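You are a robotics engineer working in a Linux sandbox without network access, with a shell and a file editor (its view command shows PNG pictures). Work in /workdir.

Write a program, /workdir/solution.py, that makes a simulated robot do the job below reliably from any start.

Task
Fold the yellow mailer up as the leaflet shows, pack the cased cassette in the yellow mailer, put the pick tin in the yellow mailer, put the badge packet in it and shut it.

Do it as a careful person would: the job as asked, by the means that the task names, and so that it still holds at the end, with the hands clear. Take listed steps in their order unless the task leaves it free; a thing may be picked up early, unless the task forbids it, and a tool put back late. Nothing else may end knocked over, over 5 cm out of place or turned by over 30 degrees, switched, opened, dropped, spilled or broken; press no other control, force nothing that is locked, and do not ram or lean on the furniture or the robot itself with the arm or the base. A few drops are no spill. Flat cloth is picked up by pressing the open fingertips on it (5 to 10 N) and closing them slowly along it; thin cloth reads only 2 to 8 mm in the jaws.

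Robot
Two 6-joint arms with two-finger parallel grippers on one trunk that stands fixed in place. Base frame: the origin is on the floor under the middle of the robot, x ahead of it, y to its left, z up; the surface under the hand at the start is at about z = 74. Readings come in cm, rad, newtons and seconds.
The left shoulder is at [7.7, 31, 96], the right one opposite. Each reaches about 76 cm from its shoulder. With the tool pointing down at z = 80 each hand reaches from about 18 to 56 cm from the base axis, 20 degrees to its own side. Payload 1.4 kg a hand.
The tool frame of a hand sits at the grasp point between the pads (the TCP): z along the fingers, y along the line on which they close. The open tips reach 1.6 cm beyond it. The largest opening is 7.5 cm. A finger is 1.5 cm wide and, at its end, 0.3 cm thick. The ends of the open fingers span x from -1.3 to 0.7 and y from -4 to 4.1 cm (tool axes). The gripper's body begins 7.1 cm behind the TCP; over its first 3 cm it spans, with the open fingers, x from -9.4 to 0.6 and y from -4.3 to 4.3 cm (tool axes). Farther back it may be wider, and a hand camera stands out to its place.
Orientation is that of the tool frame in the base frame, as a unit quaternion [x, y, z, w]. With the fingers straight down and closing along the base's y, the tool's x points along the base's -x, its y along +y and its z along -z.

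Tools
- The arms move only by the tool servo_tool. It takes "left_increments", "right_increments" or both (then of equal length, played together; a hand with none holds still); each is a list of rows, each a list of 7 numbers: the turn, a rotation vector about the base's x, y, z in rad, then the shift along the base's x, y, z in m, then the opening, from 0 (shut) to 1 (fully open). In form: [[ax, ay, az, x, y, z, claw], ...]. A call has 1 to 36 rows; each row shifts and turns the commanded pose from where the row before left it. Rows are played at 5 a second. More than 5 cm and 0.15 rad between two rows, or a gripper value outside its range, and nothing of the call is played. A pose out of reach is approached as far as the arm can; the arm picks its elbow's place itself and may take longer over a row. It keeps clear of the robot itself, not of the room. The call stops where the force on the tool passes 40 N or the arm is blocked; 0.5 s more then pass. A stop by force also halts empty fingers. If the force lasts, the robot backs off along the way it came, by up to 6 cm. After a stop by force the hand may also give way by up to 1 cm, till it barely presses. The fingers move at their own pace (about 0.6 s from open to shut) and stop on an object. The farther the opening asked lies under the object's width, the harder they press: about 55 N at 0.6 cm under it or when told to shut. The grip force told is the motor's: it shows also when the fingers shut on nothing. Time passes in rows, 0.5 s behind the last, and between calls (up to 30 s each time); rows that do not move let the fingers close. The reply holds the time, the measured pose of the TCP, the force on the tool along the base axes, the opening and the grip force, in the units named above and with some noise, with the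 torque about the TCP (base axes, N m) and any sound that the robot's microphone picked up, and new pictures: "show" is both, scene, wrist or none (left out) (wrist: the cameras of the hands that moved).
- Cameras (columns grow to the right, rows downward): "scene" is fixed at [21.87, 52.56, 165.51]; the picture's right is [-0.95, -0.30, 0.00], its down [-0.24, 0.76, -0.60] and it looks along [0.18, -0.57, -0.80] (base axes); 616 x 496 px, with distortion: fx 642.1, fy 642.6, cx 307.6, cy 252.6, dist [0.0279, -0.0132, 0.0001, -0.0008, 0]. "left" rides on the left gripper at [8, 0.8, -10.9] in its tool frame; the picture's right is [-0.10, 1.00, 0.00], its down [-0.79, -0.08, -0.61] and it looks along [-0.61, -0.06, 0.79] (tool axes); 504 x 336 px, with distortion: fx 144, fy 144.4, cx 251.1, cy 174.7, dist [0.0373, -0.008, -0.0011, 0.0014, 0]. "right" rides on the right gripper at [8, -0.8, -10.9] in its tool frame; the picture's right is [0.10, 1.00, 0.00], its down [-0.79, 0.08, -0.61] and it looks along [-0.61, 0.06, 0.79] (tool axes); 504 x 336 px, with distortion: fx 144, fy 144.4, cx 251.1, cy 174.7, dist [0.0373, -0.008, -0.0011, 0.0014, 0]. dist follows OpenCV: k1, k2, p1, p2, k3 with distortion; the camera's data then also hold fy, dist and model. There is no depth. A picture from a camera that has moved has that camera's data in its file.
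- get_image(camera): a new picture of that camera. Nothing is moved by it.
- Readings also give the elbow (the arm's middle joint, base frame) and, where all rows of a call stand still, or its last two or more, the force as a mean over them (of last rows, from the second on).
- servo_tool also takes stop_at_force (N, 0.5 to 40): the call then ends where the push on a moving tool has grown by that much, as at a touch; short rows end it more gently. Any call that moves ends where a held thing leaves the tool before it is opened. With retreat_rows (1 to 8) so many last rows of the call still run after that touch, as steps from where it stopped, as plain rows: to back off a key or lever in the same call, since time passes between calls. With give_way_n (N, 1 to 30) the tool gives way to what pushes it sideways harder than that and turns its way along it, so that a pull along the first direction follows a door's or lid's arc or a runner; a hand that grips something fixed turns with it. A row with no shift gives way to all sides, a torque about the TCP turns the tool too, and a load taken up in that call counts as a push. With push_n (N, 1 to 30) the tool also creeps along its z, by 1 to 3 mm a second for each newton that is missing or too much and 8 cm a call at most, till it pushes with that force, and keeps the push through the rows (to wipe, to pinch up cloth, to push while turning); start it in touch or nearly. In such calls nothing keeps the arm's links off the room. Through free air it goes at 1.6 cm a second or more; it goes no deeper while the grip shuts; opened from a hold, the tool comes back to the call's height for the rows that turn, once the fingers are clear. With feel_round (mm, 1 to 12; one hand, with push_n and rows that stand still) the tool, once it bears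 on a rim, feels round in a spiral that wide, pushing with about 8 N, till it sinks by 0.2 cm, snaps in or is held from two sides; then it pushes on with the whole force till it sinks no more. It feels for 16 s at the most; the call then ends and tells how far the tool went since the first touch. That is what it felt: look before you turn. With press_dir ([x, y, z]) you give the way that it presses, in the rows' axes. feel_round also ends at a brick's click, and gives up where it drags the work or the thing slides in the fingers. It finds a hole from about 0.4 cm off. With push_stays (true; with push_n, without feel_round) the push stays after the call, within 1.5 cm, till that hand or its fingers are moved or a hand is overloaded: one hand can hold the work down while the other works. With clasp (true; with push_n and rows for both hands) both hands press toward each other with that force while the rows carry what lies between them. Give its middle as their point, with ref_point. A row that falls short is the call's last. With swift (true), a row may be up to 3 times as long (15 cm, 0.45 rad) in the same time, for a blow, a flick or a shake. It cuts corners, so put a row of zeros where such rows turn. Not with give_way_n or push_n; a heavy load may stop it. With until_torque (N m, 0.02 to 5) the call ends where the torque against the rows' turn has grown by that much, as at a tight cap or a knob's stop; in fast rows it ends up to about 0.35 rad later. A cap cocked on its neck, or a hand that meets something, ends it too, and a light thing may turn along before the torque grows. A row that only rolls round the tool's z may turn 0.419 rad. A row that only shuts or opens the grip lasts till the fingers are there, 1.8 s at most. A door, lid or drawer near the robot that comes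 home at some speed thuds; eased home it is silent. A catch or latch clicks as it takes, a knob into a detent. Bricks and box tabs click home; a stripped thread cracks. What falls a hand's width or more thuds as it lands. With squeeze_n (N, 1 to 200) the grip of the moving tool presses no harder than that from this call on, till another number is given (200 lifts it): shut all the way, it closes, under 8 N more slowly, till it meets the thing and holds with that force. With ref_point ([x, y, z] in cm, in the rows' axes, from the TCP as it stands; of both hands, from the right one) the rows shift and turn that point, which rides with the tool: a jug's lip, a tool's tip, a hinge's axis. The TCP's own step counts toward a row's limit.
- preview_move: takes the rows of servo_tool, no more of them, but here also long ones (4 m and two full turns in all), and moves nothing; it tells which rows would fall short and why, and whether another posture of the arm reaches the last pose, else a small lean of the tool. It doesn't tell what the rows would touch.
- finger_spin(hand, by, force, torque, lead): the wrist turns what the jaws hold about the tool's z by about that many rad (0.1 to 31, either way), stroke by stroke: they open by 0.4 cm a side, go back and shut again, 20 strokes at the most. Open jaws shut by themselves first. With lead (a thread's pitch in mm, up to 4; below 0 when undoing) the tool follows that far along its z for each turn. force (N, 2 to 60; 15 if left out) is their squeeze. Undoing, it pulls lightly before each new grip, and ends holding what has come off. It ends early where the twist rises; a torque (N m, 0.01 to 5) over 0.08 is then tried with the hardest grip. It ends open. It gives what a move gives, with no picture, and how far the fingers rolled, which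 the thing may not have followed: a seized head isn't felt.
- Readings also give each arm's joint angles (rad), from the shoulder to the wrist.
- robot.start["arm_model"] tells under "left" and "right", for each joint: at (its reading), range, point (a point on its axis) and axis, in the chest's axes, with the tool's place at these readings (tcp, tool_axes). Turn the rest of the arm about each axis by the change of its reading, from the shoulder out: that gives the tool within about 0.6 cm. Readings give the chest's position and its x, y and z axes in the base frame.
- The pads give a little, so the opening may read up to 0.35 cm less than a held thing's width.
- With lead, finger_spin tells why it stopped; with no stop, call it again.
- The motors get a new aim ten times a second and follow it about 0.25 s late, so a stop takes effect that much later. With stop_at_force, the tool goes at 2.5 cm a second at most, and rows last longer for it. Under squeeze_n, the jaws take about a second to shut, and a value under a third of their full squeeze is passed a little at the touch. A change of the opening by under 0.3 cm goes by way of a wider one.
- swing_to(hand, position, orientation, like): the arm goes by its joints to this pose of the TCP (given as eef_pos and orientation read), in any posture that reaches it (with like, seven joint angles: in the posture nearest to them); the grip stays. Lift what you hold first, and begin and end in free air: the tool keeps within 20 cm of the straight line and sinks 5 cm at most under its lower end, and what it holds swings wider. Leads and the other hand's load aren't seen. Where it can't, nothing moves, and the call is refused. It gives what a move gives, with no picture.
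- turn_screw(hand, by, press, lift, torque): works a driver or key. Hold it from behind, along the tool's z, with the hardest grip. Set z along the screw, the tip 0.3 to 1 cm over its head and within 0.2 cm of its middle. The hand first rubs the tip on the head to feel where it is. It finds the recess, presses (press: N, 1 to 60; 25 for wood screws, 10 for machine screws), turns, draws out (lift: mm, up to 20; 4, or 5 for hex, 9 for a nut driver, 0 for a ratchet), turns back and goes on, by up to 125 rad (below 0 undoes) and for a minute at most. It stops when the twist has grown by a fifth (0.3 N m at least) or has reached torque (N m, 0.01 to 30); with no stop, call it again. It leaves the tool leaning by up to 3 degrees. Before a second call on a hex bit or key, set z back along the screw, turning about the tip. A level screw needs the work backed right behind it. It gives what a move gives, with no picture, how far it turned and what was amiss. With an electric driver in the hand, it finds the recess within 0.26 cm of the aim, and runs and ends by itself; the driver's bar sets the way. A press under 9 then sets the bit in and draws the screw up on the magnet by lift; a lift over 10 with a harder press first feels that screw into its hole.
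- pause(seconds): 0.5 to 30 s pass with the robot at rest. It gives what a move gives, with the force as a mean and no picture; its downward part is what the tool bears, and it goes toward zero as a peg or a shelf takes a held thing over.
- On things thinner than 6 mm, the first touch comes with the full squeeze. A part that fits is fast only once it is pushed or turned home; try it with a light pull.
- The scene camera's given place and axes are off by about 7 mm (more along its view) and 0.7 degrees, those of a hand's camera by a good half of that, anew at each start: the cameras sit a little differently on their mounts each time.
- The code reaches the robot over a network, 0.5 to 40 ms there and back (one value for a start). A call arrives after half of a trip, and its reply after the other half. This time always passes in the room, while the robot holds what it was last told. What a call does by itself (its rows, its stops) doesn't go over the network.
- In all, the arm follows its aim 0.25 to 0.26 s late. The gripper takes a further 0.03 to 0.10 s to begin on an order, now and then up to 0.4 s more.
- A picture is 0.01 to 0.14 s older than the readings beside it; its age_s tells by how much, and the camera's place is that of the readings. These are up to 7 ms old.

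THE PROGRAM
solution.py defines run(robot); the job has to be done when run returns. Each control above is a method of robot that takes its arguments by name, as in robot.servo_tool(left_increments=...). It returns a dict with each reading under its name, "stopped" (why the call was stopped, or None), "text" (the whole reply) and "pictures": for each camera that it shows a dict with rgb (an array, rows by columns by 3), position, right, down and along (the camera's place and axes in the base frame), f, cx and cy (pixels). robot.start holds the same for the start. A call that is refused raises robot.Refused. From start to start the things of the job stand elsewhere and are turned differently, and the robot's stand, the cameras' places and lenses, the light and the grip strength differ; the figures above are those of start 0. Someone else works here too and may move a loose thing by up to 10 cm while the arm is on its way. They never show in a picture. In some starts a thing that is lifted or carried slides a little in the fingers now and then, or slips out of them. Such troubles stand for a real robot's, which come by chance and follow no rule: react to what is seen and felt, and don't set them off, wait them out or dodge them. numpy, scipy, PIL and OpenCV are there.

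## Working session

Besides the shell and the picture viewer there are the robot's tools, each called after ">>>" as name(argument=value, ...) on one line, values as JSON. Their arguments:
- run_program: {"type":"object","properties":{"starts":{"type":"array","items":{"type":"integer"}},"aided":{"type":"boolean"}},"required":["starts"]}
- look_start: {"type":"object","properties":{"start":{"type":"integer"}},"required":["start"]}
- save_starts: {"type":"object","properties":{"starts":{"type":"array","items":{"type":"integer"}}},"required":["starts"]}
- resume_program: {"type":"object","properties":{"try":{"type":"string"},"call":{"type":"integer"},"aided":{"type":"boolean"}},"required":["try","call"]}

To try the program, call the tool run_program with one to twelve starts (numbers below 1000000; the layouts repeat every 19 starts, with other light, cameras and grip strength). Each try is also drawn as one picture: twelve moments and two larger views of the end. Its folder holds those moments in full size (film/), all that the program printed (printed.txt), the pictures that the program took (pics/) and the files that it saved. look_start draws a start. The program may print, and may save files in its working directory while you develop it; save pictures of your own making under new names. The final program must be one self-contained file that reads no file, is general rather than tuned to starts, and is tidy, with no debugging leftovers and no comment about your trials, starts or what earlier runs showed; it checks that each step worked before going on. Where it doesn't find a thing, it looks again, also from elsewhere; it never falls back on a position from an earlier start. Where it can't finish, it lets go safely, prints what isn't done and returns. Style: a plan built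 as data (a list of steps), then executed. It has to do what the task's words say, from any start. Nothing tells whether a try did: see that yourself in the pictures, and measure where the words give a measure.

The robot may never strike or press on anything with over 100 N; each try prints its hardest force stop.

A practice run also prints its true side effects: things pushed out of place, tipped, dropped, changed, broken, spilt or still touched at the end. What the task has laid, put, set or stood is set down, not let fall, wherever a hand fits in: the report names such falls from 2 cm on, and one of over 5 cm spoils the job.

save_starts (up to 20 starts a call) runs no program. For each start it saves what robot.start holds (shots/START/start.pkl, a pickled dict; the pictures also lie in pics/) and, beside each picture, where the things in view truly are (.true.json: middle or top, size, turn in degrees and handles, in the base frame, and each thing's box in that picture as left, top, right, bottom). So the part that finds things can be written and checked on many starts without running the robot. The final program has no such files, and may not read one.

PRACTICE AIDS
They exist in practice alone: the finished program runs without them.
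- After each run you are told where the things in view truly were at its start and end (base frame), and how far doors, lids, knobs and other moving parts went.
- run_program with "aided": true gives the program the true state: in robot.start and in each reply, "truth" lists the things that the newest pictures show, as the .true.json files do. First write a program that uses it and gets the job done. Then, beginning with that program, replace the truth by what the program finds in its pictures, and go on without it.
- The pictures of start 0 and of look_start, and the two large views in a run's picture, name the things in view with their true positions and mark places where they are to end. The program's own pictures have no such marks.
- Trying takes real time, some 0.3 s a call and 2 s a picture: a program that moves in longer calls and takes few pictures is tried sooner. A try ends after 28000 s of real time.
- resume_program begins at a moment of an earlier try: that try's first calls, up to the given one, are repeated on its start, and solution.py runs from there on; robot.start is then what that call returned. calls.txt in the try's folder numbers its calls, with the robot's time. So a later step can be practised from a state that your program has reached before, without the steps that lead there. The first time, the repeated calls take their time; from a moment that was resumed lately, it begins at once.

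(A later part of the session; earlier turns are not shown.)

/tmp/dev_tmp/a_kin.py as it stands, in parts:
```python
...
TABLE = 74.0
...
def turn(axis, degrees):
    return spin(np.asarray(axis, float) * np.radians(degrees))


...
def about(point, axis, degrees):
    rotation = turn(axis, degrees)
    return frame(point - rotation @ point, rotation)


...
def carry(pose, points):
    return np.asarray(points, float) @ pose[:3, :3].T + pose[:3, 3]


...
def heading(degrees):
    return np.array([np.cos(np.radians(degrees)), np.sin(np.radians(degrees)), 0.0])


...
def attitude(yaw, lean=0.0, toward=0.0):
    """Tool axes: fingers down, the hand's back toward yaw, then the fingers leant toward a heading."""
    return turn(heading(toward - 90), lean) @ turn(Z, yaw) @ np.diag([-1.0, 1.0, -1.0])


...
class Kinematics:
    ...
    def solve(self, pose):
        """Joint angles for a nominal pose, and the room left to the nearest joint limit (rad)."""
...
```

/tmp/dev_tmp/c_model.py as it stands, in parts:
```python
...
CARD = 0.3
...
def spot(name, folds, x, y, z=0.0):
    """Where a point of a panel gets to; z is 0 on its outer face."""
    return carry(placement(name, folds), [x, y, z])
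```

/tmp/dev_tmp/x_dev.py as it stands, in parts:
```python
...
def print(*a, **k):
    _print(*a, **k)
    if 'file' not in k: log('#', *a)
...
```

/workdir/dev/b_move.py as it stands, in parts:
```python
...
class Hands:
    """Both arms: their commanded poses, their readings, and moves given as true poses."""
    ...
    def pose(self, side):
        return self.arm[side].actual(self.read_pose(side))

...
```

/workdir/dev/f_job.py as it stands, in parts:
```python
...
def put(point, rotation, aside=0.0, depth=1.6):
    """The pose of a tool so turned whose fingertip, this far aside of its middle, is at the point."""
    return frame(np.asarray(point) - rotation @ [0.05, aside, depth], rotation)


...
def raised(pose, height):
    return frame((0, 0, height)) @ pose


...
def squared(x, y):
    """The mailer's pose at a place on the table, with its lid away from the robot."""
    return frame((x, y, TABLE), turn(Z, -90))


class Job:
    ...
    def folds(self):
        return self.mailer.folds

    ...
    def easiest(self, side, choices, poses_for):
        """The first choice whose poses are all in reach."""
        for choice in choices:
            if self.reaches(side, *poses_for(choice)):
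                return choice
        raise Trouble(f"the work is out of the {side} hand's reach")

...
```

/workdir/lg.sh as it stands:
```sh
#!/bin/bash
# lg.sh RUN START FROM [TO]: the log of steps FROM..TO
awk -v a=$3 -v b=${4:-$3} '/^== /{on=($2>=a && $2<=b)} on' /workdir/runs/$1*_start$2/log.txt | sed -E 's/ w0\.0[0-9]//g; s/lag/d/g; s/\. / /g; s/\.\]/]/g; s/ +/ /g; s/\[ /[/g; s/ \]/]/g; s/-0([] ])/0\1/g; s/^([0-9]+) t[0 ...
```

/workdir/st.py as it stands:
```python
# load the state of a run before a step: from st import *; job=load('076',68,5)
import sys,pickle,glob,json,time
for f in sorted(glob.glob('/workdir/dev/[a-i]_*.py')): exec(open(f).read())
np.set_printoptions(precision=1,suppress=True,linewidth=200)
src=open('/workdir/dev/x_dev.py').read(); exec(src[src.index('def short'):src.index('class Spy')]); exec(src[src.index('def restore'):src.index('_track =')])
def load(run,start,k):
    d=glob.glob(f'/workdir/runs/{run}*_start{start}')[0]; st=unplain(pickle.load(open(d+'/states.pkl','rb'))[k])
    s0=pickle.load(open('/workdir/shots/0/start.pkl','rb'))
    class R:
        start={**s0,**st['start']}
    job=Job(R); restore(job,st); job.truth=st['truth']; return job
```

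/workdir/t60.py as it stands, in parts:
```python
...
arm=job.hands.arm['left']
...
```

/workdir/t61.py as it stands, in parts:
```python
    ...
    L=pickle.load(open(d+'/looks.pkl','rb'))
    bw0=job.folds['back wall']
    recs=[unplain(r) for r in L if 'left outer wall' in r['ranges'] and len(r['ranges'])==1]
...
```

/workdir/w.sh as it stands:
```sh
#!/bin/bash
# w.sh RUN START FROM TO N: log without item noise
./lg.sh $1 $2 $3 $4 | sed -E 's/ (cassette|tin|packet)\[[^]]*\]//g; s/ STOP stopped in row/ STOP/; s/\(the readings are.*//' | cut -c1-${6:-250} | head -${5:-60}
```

```bash
cd /workdir; ./w.sh 084 115 15 15 48 215
```

```text
== 15 roll the left wall in call 311 t 441
312 1543>1017 L[-16.4 -1.7 1.8] d[0 -0.3 -0.3] F[0 -2 3] w7.48
313 1543>1018 L[-16.5 -1.9 0.4] d[0 -0.1 -1.8] F[-2 -10 23] w7.48
314 1551>957 R[16.8 0.1 10.2] d[0 -0.1 0.2] F[-2 4 -2] w7.51
315 1722>1553 R[8.9 8 12.8] d[0.2 -0.2 -0.5] F[-3 6 1] w2.96
 LOOK33 pics..123 ok 0.84/553 0.6s M[38.2 2 74 -91.4] err[-0.2 0 0.6] 
319 1722>1555 R[8.9 7.8 5.8] d[0.1 -0.1 -0.4] F[0 -2 2] w2.96
320 1722>1556 R[9 7.8 5.8] d[0 -0.1 -0.4] F[1 -1 2] w0.20
321 1723>957 L[-16.5 -2.3 7.4] d[0.1 0.1 0.2] F[-1 0 -4] w7.48
322 1841>1725 R[9 1 5.2] d[0.1 -0.4 -0.8] F[1 -1 6] w0.20 M[37.5 2.2 74.5 -92 3]
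 LOOK34 pics..126 ok 0.72/683 0.6s M[37.2 2.2 74.2 -91.3] err[-0.3 0 0.7] bw=92(39)
326 1787>1757 R[9.9 2.5 4.7] d[0 -0.3 -0.2] F[-1 1 1] w0.20 L[-26.6 0.7 9.1] d[0.1 -0.2 -0.1] F[1 -2 1] | row=8 bw=92 M[37.1 2.1 75.5 -91 8]
327 1787>1758 L[-22.3 0.9 1.4] d[0.5 -0.4 0] F[-2 1 2]
328 1787>1759 R[9.4 2.7 5.2] d[-0.2 -0.4 -0.7] F[4 0 2] w0.20 L[-19.8 0.7 4.7] d[0.5 -0.2 0.5] F[-3 0 2] | low=15 lwt=14 liw=13 row=2 M[37.3 1.9 74.6 -91 3]
329 1787>1760 L[-9.4 0.5 10.8] d[0.1 0 0.1] F[-1 1 0] | low=1 liw=-0
 LOOK35 pics..129 ok 0.77/570 0.6s M[36.9 1.7 74.3 -90.6] err[-0.4 -0.1 0.4] low=4(1) lwt=7(41) liw=6(-0)
# Trouble (roll the left wall in): the left wall did not come up.
333 2129>2117 R[8.9 2.7 5.4] d[-0.1 0.1 0.1] F[-1 1 -1] w2.97 | lwt=41 bw=41 M[36.6 1.8 75.1 -92 10]
334 2129>2120 R[8.5 -0.7 7.5] d[0.2 0 0.1] F[-1 2 -1] w2.97
335 2129>2117 L[-10.2 0.8 10.4] d[0.1 0 0] F[0 -1 1] w3.01
336 2129>2120 L[-13.1 -0.9 12.3] d[0.1 -0.3 0] F[1 2 -2] w3.01
337 2121>1051 R[20.4 -2 17.4] d[-0.1 0 -0.1] F[0 -1 0] w4.00 L[-21.8 -2.4 16.4] d[0.1 0 -0.1] F[0 0 -1] w4.00 | fw=85 M[37.9 1.7 78 -92 40]
338 267>2227 R[20.4 -2 17.4] d[0 0 -0.1] F[0 -1 0] w4.00
339 267>2227 L[-21.7 -2.4 16.4] d[0.1 0 0] F[0 0 -1] w4.00
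 LOOK36 pics..132 ok 0.83/677 5.7s M[36.2 1.6 73.9 -91.5] err[-1.7 -0.1 0.5] bw=42(41) low=4(2) lwt=40(41) liw=-1(-0)
# Not yet done: roll the left wall in.
343 1722>1553 R[9.4 11 10] d[-0.3 -0.1 0.1] F[-3 6 2] w3.05
 LOOK37 pics..135 ok 0.53/688 0.7s M[35.7 1.3 73.8 -91.3] err[-2.2 -0.4 0.7] 
347 1722>1555 R[9.1 11 3.7] d[-0.1 -0.1 -0.6] F[1 -1 1] w3.05
348 1722>1556 R[9.1 10.9 3.5] d[-0.1 0 -0.3] F[0 0 1] w0.20 M[37.9 1.2 78 -92 41]
349 1722>1561 R[9.1 7.7 5.6] d[-0.1 -0.1 0.1] F[-1 3 -1] w0.20 M[36.3 1.2 74.2 -91 0]
350 1543>1017 L[-16.3 -1.9 1.8] d[-0.2 -0.1 -0.3] F[1 -1 4] w7.44 | lwt=16 liw=-4
351 1543>1018 L[-16.4 -1.8 0.6] d[-0.1 -0.2 -2] F[-2 -12 26] w7.44 | lwt=0 liw=-0
352 1564>1569 R[9.2 7.7 5.6] d[-0.2 -0.1 0] F[-3 2 -3] w2.99
353 1564>1570 R[9 4.7 11.2] d[0 0 0.2] F[1 0 0] w2.99
354 1565>1553 R[8.9 7.8 12.9] d[0.1 -0.3 -0.5] F[2 -5 0] w2.99
 LOOK38 pics..138 ok 0.73/608 0.7s M[36.2 1.1 73.9 -90.8] err[-0.1 -0.1 0.2] lwt=40(0)
358 1565>1555 R[8.9 7.6 5.7] d[0.1 -0.1 -0.3] F[-2 2 1] w2.99
359 1565>1556 R[9.1 7.6 5.7] d[-0.1 0 -0.3] F[2 -1 0] w0.20
360 1723>957 L[-16.8 -2.5 7.1] d[0.1 0.2 0.5] F[0 0 -2] w7.44 | lwt=14
361 1841>1725 R[8.2 2.9 5.3] d[0 -0.3 -0.8] F[1 -1 7] w0.20 | bw=92 M[36.5 1.8 74.4 -88 3]
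 LOOK39 pics..141 ok 0.73/622 0.7s M[36.2 1.8 74.2 -87.2] err[-0.3 0 0.8] bw=91(92) lwt=38(14)
365 1787>1757 R[9.7 2.8 4.7] d[0 -0.3 -0.2] F[-2 1 0] w0.20 L[-26.4 0.6 9.1] d[-0.1 -0.1 -0.1] F[2 1 -2] | row=8 M[36.2 1.7 75.4 -87 8]
366 1787>1758 L[-22 0.7 1.5] d[0.2 -0.1 0] F[0 0 1]
367 1787>1759 R[8.9 2.7 4.8] d[0 -0.2 -0.3] F[2 0 2] w0.20 L[-19.6 0.7 5] d[0.3 -0.2 0.2] F[-1 -1 -4] | low=10 lwt=38 liw=3 row=1 M[36.2 1.8 74.3 -87 1]
368 1787>1760 L[-9.4 0.4 10.7] d[0.1 0.1 0.2] F[-3 -1 4] | low=3
 LOOK40 pics..144 ok 0.77/546 0.7s M[35.7 1.7 74 -86.7] err[-0.5 -0.1 0.3] low=8(3) lwt=8(38)
# Trouble (roll the left wall in): the left wall did not come up.
```

```bash
cd /workdir; ./w.sh 084 116 1 1 30 330; ./lg.sh 084 116 1 | grep -o "packet\[[^]]*\]" | tr '\n' ' '
```

```text
== 1 bring far things within reach call 25 t 19
26 1104>997 L[-23.7 17.8 15.6] d[-0.1 0.4 -0.1] F[-1 -3 -1] w2.48
 SEARCH badge packet pics..22 0.91 [69.3 9 74.8 132.1] size[7 5 1.6] err[0.4 -0.6 0 -1.9]
29 1156>1109 L[-21.6 27.1 6.1] d[-0.1 0.2 -0.3] F[-3 -11 0] w2.48
30 1156>1110 L[-23.4 19.8 1] d[-0.5 -1.2 -0.8] F[2 8 -1] w2.48
31 1156>1111 L[-25.1 12.3 14.9] d[-0.2 0.2 0.5] F[0 -1 0] w2.48
 SEARCH badge packet pics..24 0.91 [69.1 9.2 74.8 -47.4] size[7 5 1.6] err[0.4 -0.5 0 -2.4]
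34 1157>1051 L[-26.4 -7.8 17.1] d[-0.1 -0.1 -0.1] F[1 2 0] w4.06
# Not yet done: bring far things within reach.
35 1104>997 L[-23.9 17.8 15.8] d[-0.1 0.2 -0.2] F[-1 -3 0] w2.54
 SEARCH badge packet pics..26 0.90 [69.1 9 74.8 133.6] size[7 5 1.6] err[0.4 -0.7 0 -1.4]
38 1156>1109 L[-21.4 27.9 6.2] d[-0.1 0.1 -0.4] F[4 12 -1] w2.54
39 1156>1110 L[-22.7 23.2 1.2] d[-1 -3.8 -0.9] F[0 0 -1] w2.54 STOP 15 (left hand): the force on the tool passed its li
40 267>2227 R[28.8 0.5 21.6] d[0 0 0] F[0 0 0] w7.50
41 267>2227 L[-22.7 23.2 1.1] d[0 0 0.1] F[0 -1 0] w2.54
# Trouble (bring far things within reach): the arms stopped in row 15 (left hand): the force on the tool passed its limit at 40 N 
42 2129>2117 R[28.8 0.5 21.6] d[0 0 0] F[-1 0 -1] w7.50
43 2129>2117 L[-22.7 23.2 1.2] d[0 0 0] F[0 0 0] w3.56
44 2129>2120 L[-23.2 20.3 3.7] d[-0.1 0.1 0.3] F[3 10 -3] w3.56
45 2121>1051 R[15.3 -4.5 16.9] d[0 0 -0.1] F[1 4 2] w4.01 L[-26.5 -7.8 17.1] d[0 -0.1 0] F[-1 -1 -2] w3.95
46 267>2227 R[15.3 -4.6 16.8] d[0 0 0] F[1 1 1] w4.01
47 267>2227 L[-26.5 -7.8 17.1] d[-0.1 -0.1 0] F[1 0 0] w3.95
 LOOK1 pics..29 ok 0.82/539 0.5s M[39.4 -10.2 74 -94.6] err[0.2 -0.2 -0.6] 
# Not yet done: bring far things within reach.
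51 1104>997 L[-23.7 18.1 15.9] d[-0.1 0.1 -0.3] F[-1 -2 0] w2.52
 SEARCH badge packet pics..31 0.90 [68.8 9.2 74.8 137.3] size[7 5 1.6] err[0.4 -0.6 0 0.3]
54 1156>1109 L[-21.6 27.9 6.2] d[0 -0.1 -0.4] F[4 12 -1] w2.52
55 1156>1110 L[-23.4 20.3 1.1] d[-0.4 -1.2 -0.8] F[3 9 -2] w2.52
56 1156>1111 L[-25.3 11.9 15] d[-0.1 0.1 0.5] F[-1 0 -1] w2.52
 SEARCH badge packet pics..33 0.91 [68.7 9.3 74.8 -43.7] size[7 5 1.6] err[0.4 -0.5 0 -0.7]
packet[68.3 9.8 74.8 -43 0] 
```

```bash
cd /workdir; cat > t62.py <<'E'
from st import *
np.set_printoptions(precision=2)
job=load('084',116,1); arm=job.hands.arm['left']; print(arm.limits.T, arm.points[:2])
item=job.items['badge packet']
x, y, _ = item.pose[:3, 3] - arm.points[0]; az=np.degrees(np.arctan2(y,x)); print(np.hypot(x,y),az)
for roll in (0,45,90,-45,-90):
  for lean in (40,45,50,55,60,65):
    best=None
    for r in np.arange(55,80,0.5):
        P=put((*(arm.points[0][:2]+r*heading(az)[:2]),TABLE+0.7),attitude(az+roll,lean,az))
        q,room=arm.solve(P)
        if room>0.05: best=r
        elif best: break
    print(roll,lean,best,'clear %.1f'%(carry(P,Hands.CORNERS)[:,2].min()-TABLE),q,'%.2f'%room)
E
python3 t62.py
```

```text
[[-2.58 -1.54  0.03 -1.54  0.03 -2.06]
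 [ 3.02  2.06  3.05  1.54  3.11  2.06]] [[ 6.   30.   91.91]
 [ 7.79 30.89 96.  ]]
66.65951522977134 -18.396082245452256
0 40 65.5 clear 3.3 [ 0.32  1.39  0.56  0.49  1.57 -0.  ] 0.02
0 45 67.5 clear 2.1 [ 0.32  1.43  0.54  0.39  1.57 -0.  ] 0.01
0 50 69.5 clear 0.8 [ 0.32  1.48  0.47  0.31  1.57 -0.  ] -0.03
0 55 71.0 clear -0.5 [0.32 1.5  0.5  0.18 1.57 0.  ] -0.01
0 60 72.5 clear -1.7 [ 0.32  1.55  0.47  0.07  1.57 -0.  ] -0.03
0 65 73.5 clear -3.0 [ 0.32  1.56  0.53 -0.08  1.57 -0.  ] 0.00
45 40 66.5 clear 4.2 [0.27 1.42 0.54 0.49 1.54 0.74] 0.01
45 45 68.5 clear 3.0 [0.27 1.47 0.49 0.4  1.53 0.75] -0.02
45 50 70.0 clear 1.8 [0.27 1.47 0.54 0.26 1.53 0.75] 0.01
45 55 71.5 clear 0.6 [0.27 1.51 0.53 0.14 1.53 0.75] 0.00
45 60 72.5 clear -0.6 [ 0.27  1.51  0.59 -0.01  1.52  0.76] 0.04
45 65 73.5 clear -1.8 [ 0.27  1.55  0.6  -0.14  1.52  0.76] 0.05
90 40 69.0 clear 4.6 [0.24 1.49 0.48 0.48 1.52 1.51] -0.02
90 45 70.5 clear 3.8 [0.24 1.5  0.5  0.35 1.52 1.52] -0.01
90 50 71.5 clear 3.0 [0.24 1.49 0.6  0.18 1.51 1.52] 0.05
90 55 73.0 clear 2.2 [0.25 1.57 0.52 0.1  1.51 1.53] -0.00
90 60 74.0 clear 1.3 [ 0.25  1.61  0.49 -0.01  1.51  1.53] -0.02
90 65 74.5 clear 0.5 [ 0.25  1.63  0.54 -0.16  1.5   1.54] 0.01
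-45 40 66.5 clear 4.2 [ 0.38  1.42  0.54  0.49  1.61 -0.74] 0.01
-45 45 68.5 clear 3.0 [ 0.38  1.47  0.49  0.4   1.61 -0.75] -0.02
-45 50 70.0 clear 1.8 [ 0.37  1.47  0.54  0.26  1.61 -0.75] 0.01
-45 55 71.5 clear 0.6 [ 0.37  1.51  0.53  0.14  1.61 -0.75] 0.00
-45 60 72.5 clear -0.6 [ 0.37  1.51  0.59 -0.01  1.62 -0.76] 0.04
-45 65 73.5 clear -1.8 [ 0.37  1.55  0.6  -0.14  1.62 -0.76] 0.05
-90 40 69.0 clear 4.6 [ 0.4   1.49  0.48  0.48  1.62 -1.51] -0.02
-90 45 70.5 clear 3.8 [ 0.4   1.5   0.5   0.35  1.62 -1.52] -0.01
-90 50 71.5 clear 3.0 [ 0.4   1.49  0.6   0.18  1.63 -1.52] 0.05
-90 55 73.0 clear 2.2 [ 0.4   1.57  0.52  0.1   1.63 -1.53] -0.00
-90 60 74.0 clear 1.3 [ 0.4   1.61  0.49 -0.01  1.64 -1.53] -0.02
-90 65 74.5 clear 0.5 [ 0.4   1.63  0.54 -0.16  1.64 -1.54] 0.01
```

```bash
cd /workdir; cat > t63.py <<'E'
from st import *
for d in sorted(glob.glob('runs/08[14]_start*')):
    S=pickle.load(open(d+'/states.pkl','rb')); out=d[5:]
    for k in (6,9,10,12,13,15,16):
        if k in S:
            T=S[k]['truth']; F=S[k]['mailer']['folds']
            out+=f" |{k} %.0f(%.0f)"%(F['left back ear'],T['yellow mailer left back ear']['now'])
            if k==15: out+=" rbe %.0f lfe %.0f rfe %.0f fw %.0f"%tuple(T['yellow mailer '+n]['now'] for n in ('right back ear','left front ear','right front ear','front wall'))
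    print(out)
E
python3 t63.py; ./w.sh 084 115 5 5 30 200;  ./lg.sh 084 115 5 15 | grep -E "lbe" | cut -c1-170
```

```text
081_start105 |6 91(90) |9 90(90) |10 91(90) |12 91(90) |13 91(90) |15 90(90) rbe 90 lfe 91 rfe 91 fw 80
081_start76 |6 89(89) |9 88(89) |10 85(85) |12 84(85) |13 90(89) |15 91(89) rbe 78 lfe 91 rfe 90 fw 86 |16 90(90)
081_start78 |6 91(90) |9 90(90) |10 84(82) |12 81(82) |13 86(84) |15 85(84) rbe 88 lfe 91 rfe 91 fw 86 |16 90(90)
081_start80 |6 89(88) |9 87(88) |10 84(84) |12 82(84) |13 86(86) |15 83(85) rbe 90 lfe 90 rfe 91 fw 86 |16 90(90)
081_start85 |6 90(89) |9 89(89) |10 83(83) |12 82(83) |13 84(85) |15 85(85) rbe 90 lfe 90 rfe 91 fw 87 |16 90(90)
081_start92 |6 89(89) |9 89(88) |10 83(82) |12 83(82) |13 85(85) |15 88(85) rbe 88 lfe 90 rfe 90 fw 86 |16 90(90)
081_start93 |6 89(89) |9 88(89) |10 86(86) |12 85(86) |13 87(87) |15 88(87) rbe 89 lfe 89 rfe 90 fw 86 |16 90(90)
081_start96 |6 89(88) |9 88(88) |10 82(81) |12 82(81)
084_start114 |6 91(90) |9 89(90) |10 85(84) |12 84(84) |13 87(86) |15 89(86) rbe 90 lfe 91 rfe 90 fw 87 |16 90(90)
084_start115 |6 90(90) |9 88(89) |10 78(76) |12 75(76) |13 75(74) |15 78(76) rbe 89 lfe 91 rfe 90 fw 88
084_start116
084_start117 |6 90(90) |9 89(90) |10 88(88) |12 87(88) |13 91(90) |15 89(90) rbe 90 lfe 91 rfe 90 fw 86 |16 90(90)
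084_start119 |6 90(90) |9 90(90) |10 85(85) |12 86(85) |13 87(86) |15 89(86) rbe 90 lfe 91 rfe 91 fw 86 |16 90(90)
084_start120 |6 90(90) |9 90(90) |10 87(86) |12 89(86) |13 89(88) |15 90(88) rbe 89 lfe 91 rfe 90 fw 87 |16 90(90)
084_start121 |6 90(90) |9 90(90) |10 84(84) |12 85(84) |13 88(88) |15 89(88) rbe 89 lfe 90 rfe 90 fw 88 |16 90(90)
084_start125 |6 89(90) |9 89(90) |10 86(86) |12 88(86) |13 88(88) |15 89(87) rbe 89 lfe 90 rfe 91 fw 88 |16 90(90)
084_start126 |6 89(89) |9 87(89) |10 83(85) |12 84(85) |13 85(87) |15 89(87) rbe 89 lfe 90 rfe 90 fw 87 |16 90(90)
084_start127 |6 89(90) |9 89(90) |10 87(87) |12 87(87) |13 89(88) |15 91(88) rbe 89 lfe 90 rfe 90 fw 87 |16 90(90)
084_start129 |6 90(89) |9 90(89) |10 80(78) |12 79(78) |13 82(82) |15 85(82) rbe 89 lfe 90 rfe 90 fw 87 |16 90(90)
084_start132 |6 89(88) |9 89(88) |10 86(86) |12 87(86) |13 87(87) |15 89(87) rbe 90 lfe 90 rfe 90 fw 87
== 5 fold the left back ear call 61 t 86
62 1516 R[8.3 1.9 11.9] d[-0.3 0.2 0.1] F[4 -3 -1] w4.02 L[-15.4 9.6 13.6] d[0 0 -0.2] F[1 -7 0] w3.79
63 1517>1017 R[3.8 9.5 1.4] d[-0.3 0 0.1] F[0 0 1] w4.02
64 1517>1018 R[3.6 9.7 0.5] d[-0.1 -0.2 -4] F[3 -5 15] w4.01
65 1518 L[-15.6 9.4 6.2] d[0.2 0.1 -0.3] F[1 -3 1] w3.79
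 LOOK4 pics..33 ok 0.73/351 0.6s M[35.2 1.6 74.2 -87.4] err[-0.3 0 0.6] lbe=1(0)
69 1522 L[-15 9.6 1.9] d[0.2 0 -0.6] F[1 -4 3] w3.78
70 1523 L[-13 10.1 1.9] d[1.5 -0.5 -0.5] F[-7 -2 4] w3.79
71 1526 L[-11.5 10.1 5.3] d[1.4 -0.5 0.3] F[-7 6 -1] w3.79 | lbe=39
72 1527 L[-15.2 9.5 5.9] d[-0.3 0 -0.1] F[1 -4 1] w3.80 | lbe=14
 LOOK5 pics..36 ok 0.74/355 0.5s M[35.2 1.6 74.2 -87.5] err[-0.3 0 0.5] lbe=15(14)
76 1522 L[-15 9.7 2] d[0.3 -0.1 -0.6] F[1 -3 4] w3.79
77 1523 L[-12.2 10.3 2] d[0.6 -0.7 -0.6] F[-4 6 0] w3.79
78 1531 L[-4 9.5 2.3] d[0.2 0 -0.9] F[-3 -4 6] w3.79 | lbe=172
79 1532 L[-6.6 9.3 9.4] d[0 0.2 0.3] F[1 1 -1] w3.80 | lbe=90
80 1533>957 R[4.1 9 3.9] d[-0.4 0.3 0.5] F[0 0 -2] w4.02
81 1534 R[13.4 5.6 11.3] d[0.3 -0.2 0.2] F[2 -4 -1] w4.02 L[-14.2 9.4 13.9] d[0 0.1 0.3] F[0 -2 -3] w3.80
 LOOK6 pics..39 ok 0.88/444 0.6s M[35.2 1.4 74.1 -87.5] err[-0.3 -0.2 0.5] lbe=90(90)
 LOOK4 pics..33 ok 0.73/351 0.6s M[35.2 1.6 74.2 -87.4] err[-0.3 0 0.6] lbe=1(0)
71 1526 L[-11.5 10.1 5.3] d[1.4 -0.5 0.3] F[-7 6 -1] w3.79 | lbe=39
72 1527 L[-15.2 9.5 5.9] d[-0.3 0 -0.1] F[1 -4 1] w3.80 | lbe=14
 LOOK5 pics..36 ok 0.74/355 0.5s M[35.2 1.6 74.2 -87.5] err[-0.3 0 0.5] lbe=15(14)
78 1531 L[-4 9.5 2.3] d[0.2 0 -0.9] F[-3 -4 6] w3.79 | lbe=172
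79 1532 L[-6.6 9.3 9.4] d[0 0.2 0.3] F[1 1 -1] w3.80 | lbe=90
 LOOK6 pics..39 ok 0.88/444 0.6s M[35.2 1.4 74.1 -87.5] err[-0.3 -0.2 0.5] lbe=90(90)
150 1626 R[11.2 -4.9 14.7] d[-2.1 -0.4 1.3] F[4 2 -2] w0.24 | low=5 fw=47 lbe=76 rbe=83 bw=31 M[35.9 0.8 78.7 -103 47]
```

```bash
cd /workdir; for s in 114 117 119 120 121 125 126 127 129 132; do ./w.sh 084 $s 9 9 300 300 | grep -E " 1626 |LOOK.*fw=" | sed -E 's/ w0\.[0-9]+//; s/.*LOOK.*(M\[[^]]*\]).*(fw=.*)/   -> \1 \2/' | tr '\n' ' '; echo; done; cat > t64.py <<'E'
from st import *
job=load('084',115,9)
for x in (37,38.5,40.5):
  for y in (-8,-4,0,2,4):
    job.mailer.pose=squared(x,y); job.folds['back wall']=22
    def at(lean): return put(spot("right back ear", job.folds, 12.5, 10.9, CARD / 2), attitude(90, lean, 90), depth=0.9)
    lean = job.easiest("right", np.arange(0, 40, 5), lambda lean: [at(lean), raised(at(lean), 7)])
    top = job.easiest("right", range(72, 30, -4), lambda a: [about(np.array([0, -5.9, CARD / 2]), X, a) @ at(lean)])
    print(x,y,lean,top,[(f,[round(job.hands.arm['left'].solve(job.mailer.pose@put((xx,-7.6,z),turn(X,f)@attitude(0,20,0)))[1],2).item() for xx,z in ((-7,-1.8),(-7,8),(-12,12))]) for f in (0,10,15)])
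E
python3 t64.py
```

```text
192 1626 R[10.7 -4 15.3] d[-1.6 -0.3 0.6] F[4 3 -1] | rbe=85 bw=29 fw=50 lbe=84 M[34.1 -7.5 79.1 -99 50]    -> M[37.7 -5.5 74.1 -89.3] fw=25(22) 
160 1626 R[9.5 -3.1 15.3] d[-0.5 -0.1 0.5] F[1 4 -1] | low=4 bw=27 fw=57 M[34 -5.3 79.2 -92 58]    -> M[37.3 -4.2 74 -89.4] fw=25(23) 
139 1626 R[10.8 -4.1 15.3] d[-1.6 -0.2 0.5] F[4 4 0] | fw=49 rbe=83 bw=29 lbe=85 M[34.6 -8.8 79 -101 50]    -> M[37.6 -7.1 74.1 -89.4] fw=23(21) 
174 1626 R[10.3 -3.1 15.2] d[-1.2 -0.2 0.6] F[2 3 0] | rbe=85 bw=27 fw=52 lbe=87 M[33.7 -4.8 79.1 -97 53]    -> M[37.5 -3.7 74.3 -89.5] fw=26(24) 
199 1626 R[10.3 -4.2 15.5] d[-1.1 -0.1 0.4] F[3 1 0] | rbe=84 fw=53 bw=27 lbe=85 M[33.3 -7.6 79.2 -99 54]    -> M[37.6 -5.8 74.4 -90.2] fw=29(24) 
184 1626 R[9.6 -4.1 15.5] d[-0.5 -0.2 0.3] F[1 4 -1] | rbe=86 bw=29 fw=57 lid=-9 lbe=87 M[33.9 -4.7 79.3 -95 57]    -> M[37.9 -3.5 74 -89.1] fw=25(23) 
163 1626 R[9.9 -4.5 15.3] d[-0.8 0.1 0.6] F[1 4 -1] | rbe=84 bw=27 fw=58 lid=-8 M[34.7 -5.5 79.4 -97 58]    -> M[38.4 -3.9 74.3 -90.1] fw=27(25) 
183 1626 R[9.8 -4 15.5] d[-0.7 -0.2 0.5] F[2 5 -1] | low=4 bw=27 lid=-8 fw=58 M[34.5 -0.7 79.2 -92 58]    -> M[37.6 -0.4 74.2 -88.4] fw=26(23) 
171 1626 R[11 -4.9 15.2] d[-1.8 -0.5 0.9] F[4 3 -1] | low=5 rbe=83 fw=49 lbe=78 bw=29 M[34.1 0.8 78.8 -101 49]    -> M[38 2 74.2 -89.2] fw=24(21) 
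150 1626 R[10.4 -3 15.1] d[-1.3 0 0.7] F[4 4 0] | rbe=85 bw=27 fw=50 M[33.5 -5.1 79.1 -97 51]    -> M[36.6 -4 74.4 -88.7] fw=25(22) 
37 -8 0 60 [(0, [1.07, 0.98, 0.86]), (10, [0.94, 1.04, 0.94]), (15, [0.88, 0.97, 0.87])]
37 -4 0 60 [(0, [0.93, 1.01, 0.86]), (10, [0.79, 0.89, 0.83]), (15, [0.73, 0.83, 0.76])]
37 0 5 64 [(0, [0.81, 0.92, 0.83]), (10, [0.66, 0.77, 0.73]), (15, [0.59, 0.7, 0.66])]
37 2 5 64 [(0, [0.75, 0.87, 0.82]), (10, [0.6, 0.71, 0.69]), (15, [0.53, 0.64, 0.62])]
37 4 10 64 [(0, [0.7, 0.82, 0.8]), (10, [0.54, 0.66, 0.66]), (15, [0.47, 0.59, 0.58])]
38.5 -8 0 68 [(0, [1.13, 0.96, 0.84]), (10, [0.98, 1.08, 0.99]), (15, [0.92, 1.01, 0.91])]
38.5 -4 5 72 [(0, [0.98, 0.99, 0.84]), (10, [0.84, 0.94, 0.87]), (15, [0.77, 0.86, 0.8])]
38.5 0 10 72 [(0, [0.86, 0.97, 0.82]), (10, [0.71, 0.81, 0.78]), (15, [0.64, 0.74, 0.7])]
38.5 2 10 72 [(0, [0.81, 0.92, 0.81]), (10, [0.65, 0.76, 0.74]), (15, [0.58, 0.68, 0.66])]
38.5 4 15 72 [(0, [0.76, 0.87, 0.79]), (10, [0.6, 0.71, 0.71]), (15, [0.52, 0.63, 0.63])]
40.5 -8 5 72 [(0, [1.2, 0.92, 0.81]), (10, [1.04, 1.12, 1.0]), (15, [0.98, 1.06, 0.97])]
40.5 -4 10 72 [(0, [1.06, 0.95, 0.81]), (10, [0.9, 1.0, 0.94]), (15, [0.83, 0.92, 0.86])]
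40.5 0 10 72 [(0, [0.94, 0.97, 0.8]), (10, [0.78, 0.88, 0.84]), (15, [0.7, 0.8, 0.76])]
40.5 2 15 72 [(0, [0.89, 0.97, 0.79]), (10, [0.72, 0.83, 0.81]), (15, [0.64, 0.74, 0.72])]
40.5 4 15 72 [(0, [0.84, 0.95, 0.77]), (10, [0.67, 0.78, 0.78]), (15, [0.59, 0.69, 0.69])]
```

```bash
cd /workdir; ./w.sh 084 121 17 17 14 220; ./lg.sh 084 126 19 19 | cut -c1-190 | head -24; ./lg.sh 084 114 1 1 | cut -c1-190 | head -24
```

```text
== 17 set the box in the middle call 381 t 515
 LOOK39 pics..141 ok 0.85/621 0.4s M[32.6 -6.7 73.8 -87.7] err[0.8 0.4 0.3] 
385 1868>1737 L[-6.9 1.2 7.8] d[-1.9 1.3 -4.2] F[-9 -9 35] w3.23 g1 M[31.9 -7.6 74.1 -88 0]
386 1868>1738 L[-8.3 3 4.5] d[-0.7 -0.5 -0.9] F[1 0 1] M[33 -4.2 74.1 -83 0]
# Trouble (set the box in the middle): the left fingers read 0.0 cm.
387 2129>2117 R[20.1 0.5 17] d[0 0 0] F[1 1 1] w5.01
388 2129>2117 L[-8.1 2.9 4.5] d[-0.2 0.1 0] F[1 2 0] w3.02
389 2121>1051 R[17.3 0.6 17.1] d[0.1 0 0.1] F[0 0 -1] w3.96 L[-24.6 2.2 17.1] d[0 0 0.3] F[2 2 0] w4.00
390 267>2227 R[17.3 0.6 17.1] d[0.1 0 0.1] F[0 1 0] w3.96
391 267>2227 L[-24.6 2.2 17.1] d[0 0.1 0.3] F[0 0 -1] w4.00
 LOOK40 pics..144 ok 0.86/644 0.5s M[33.7 -3.5 73.8 -83.3] err[0.8 0.4 0.7] 
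# Not yet done: set the box in the middle.
 LOOK41 pics..147 ok 0.86/646 0.4s M[33.7 -3.5 73.8 -83.3] err[0.8 0.4 0.7] 
398 1868>1737 L[-8.9 2.7 3.8] d[0 -0.1 -0.3] F[0 0 2] w3.26
== 19 pack the pick tin call 373 t 500
 SEARCH pick tin pics..143 0.87 [58.8 21.5 74.8 4.3] size[7.1 4.7 1.6] err[-0.8 0.7 0 -0.7]
376 1367>997 L[-24.4 19 8.3] d[-0.3 -0.5 -0.3] F[0 -4 -1] w7.47
 FIT pick tin pics..144 0.86 [59 21.4 74.8 5.7] size[7.1 4.7 1.6] err[-0.6 0.6 0 0.7]
378 1476>1376 L[-24.3 18.9 6.8] d[-0.4 -0.2 0.1] F[2 11 -1] w7.47
379 1377>1389 L[-24.4 19 5.4] d[-0.3 -0.3 -0.4] F[1 1 1] w7.47 tin[65.8 25.8 74.8 -1 0]
380 1377>1389 L[-24.4 19 3.4] d[-0.3 -0.3 -0.4] F[0 -1 1] w7.47
381 1377>1389 L[-24.4 19.1 1.3] d[-0.4 -0.4 -0.3] F[1 0 2] w7.47
382 1476>1380 L[-24.5 18.9 0.8] d[-0.2 -0.2 0.1] F[0 0 0]
# Trouble (pack the pick tin): the left fingers read 0.0 cm.
383 2129>2117 R[21.2 -5.9 16.8] d[0 0 0] F[0 1 1] w5.07
384 2129>2117 L[-24.3 19.3 1.1] d[-0.2 -0.4 -0.3] F[0 0 0] w3.00
385 2129>2120 L[-24.2 17.8 4.4] d[-0.2 -0.3 0.2] F[1 6 0] w3.00
386 2121>1051 R[21.1 -5.8 17] d[-0.1 0 0] F[-1 1 1] w3.96 L[-20.6 -5.8 16.9] d[-0.4 -0.6 0.3] F[2 3 0] w3.99
387 267>2227 R[21.1 -5.8 17] d[0 0 0] F[0 0 0] w3.96
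388 267>2227 L[-20.9 -6.3 17.1] d[-0.1 -0.1 0] F[-1 -2 -1] w3.99
 LOOK36 pics..147 ok 0.78/785 0.5s M[40 -3.1 73.7 -90.6] err[-0.4 0.5 0.4] 
# Not yet done: pack the pick tin.
 SEARCH pick tin pics..149 0.86 [64.8 26.6 74.8 179.4] size[7.1 4.7 1.6] err[-1 0.8 0 0.4]
394 1367>997 L[-29.8 24.5 8.6] d[-0.1 0 -0.3] F[-1 -5 -1] w7.50
 FIT pick tin pics..150 0.86 [65 26.4 74.8 175.8] size[7.1 4.7 1.6] err[-0.8 0.6 0 -3.2]
396 1446>1376 L[-29.6 24.7 7.6] d[-0.2 0 -0.3] F[-1 -11 0] w7.50
397 1377>1389 L[-29.6 24.7 6] d[-0.1 0 -0.6] F[1 -1 1] w7.50
398 1377>1389 L[-29.6 24.8 3.8] d[-0.1 -0.1 -0.5] F[1 -1 0] w7.50
== 1 bring far things within reach call 25 t 22
26 1104>997 L[-34.9 3.3 15.4] d[-0.1 0.5 0] F[0 -1 0] w2.51
 SEARCH pick tin pics..22 0.76 [66.7 20.7 74.8 -3.6] size[7.1 4.7 1.6] err[0.4 0.3 0 -4.6]
29 1156>1109 L[-41.6 17.9 6.3] d[-0.1 -0.2 -0.7] F[3 -6 0] w2.51
30 1156>1110 L[-38.3 10.7 0.9] d[0.3 -1.1 -0.8] F[-2 6 0] w2.51 tin[58.4 22 74.8 179 0] packet[52.3 27.2 74.8 158 0]
31 1156>1111 L[-33 -1.5 15.2] d[0 -0.2 0.1] F[0 1 0] w2.51
 SEARCH pick tin pics..24 0.78 [58.3 22.3 74.8 0.7] size[7.1 4.7 1.6] err[0.3 0.2 0 1.7]
34 1157>1051 L[-18.6 -12.1 16.9] d[-0.1 -0.4 0.1] F[-2 5 2] w3.98
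# Not yet done: bring far things within reach.
35 1145>997 L[-36.3 5 9.2] d[-0.1 0.2 -0.3] F[1 -3 1]
36 1146>1389 L[-36.5 5.3 5.7] d[0 -0.1 -0.4] F[0 0 1]
37 1146>1389 L[-36.4 5.2 3.4] d[-0.1 0 -0.4] F[1 -2 0]
38 1146>1389 L[-36.7 5.7 2.2] d[0.2 -0.4 -1.4] F[1 -1 3]
39 1159>1147 L[-31.5 8.3 8.3] d[0.1 0.1 0.7] F[-1 -1 -1] tin[58.8 16.5 74.8 179 0]
40 1149>1051 L[-18.7 -12.3 17.1] d[0 -0.2 -0.1] F[-2 6 0] w3.98
 SEARCH pick tin pics..26 0.82 [58.8 16.6 74.8 -179.9] size[7.1 4.7 1.6] err[0 0.1 0 1.1]
```

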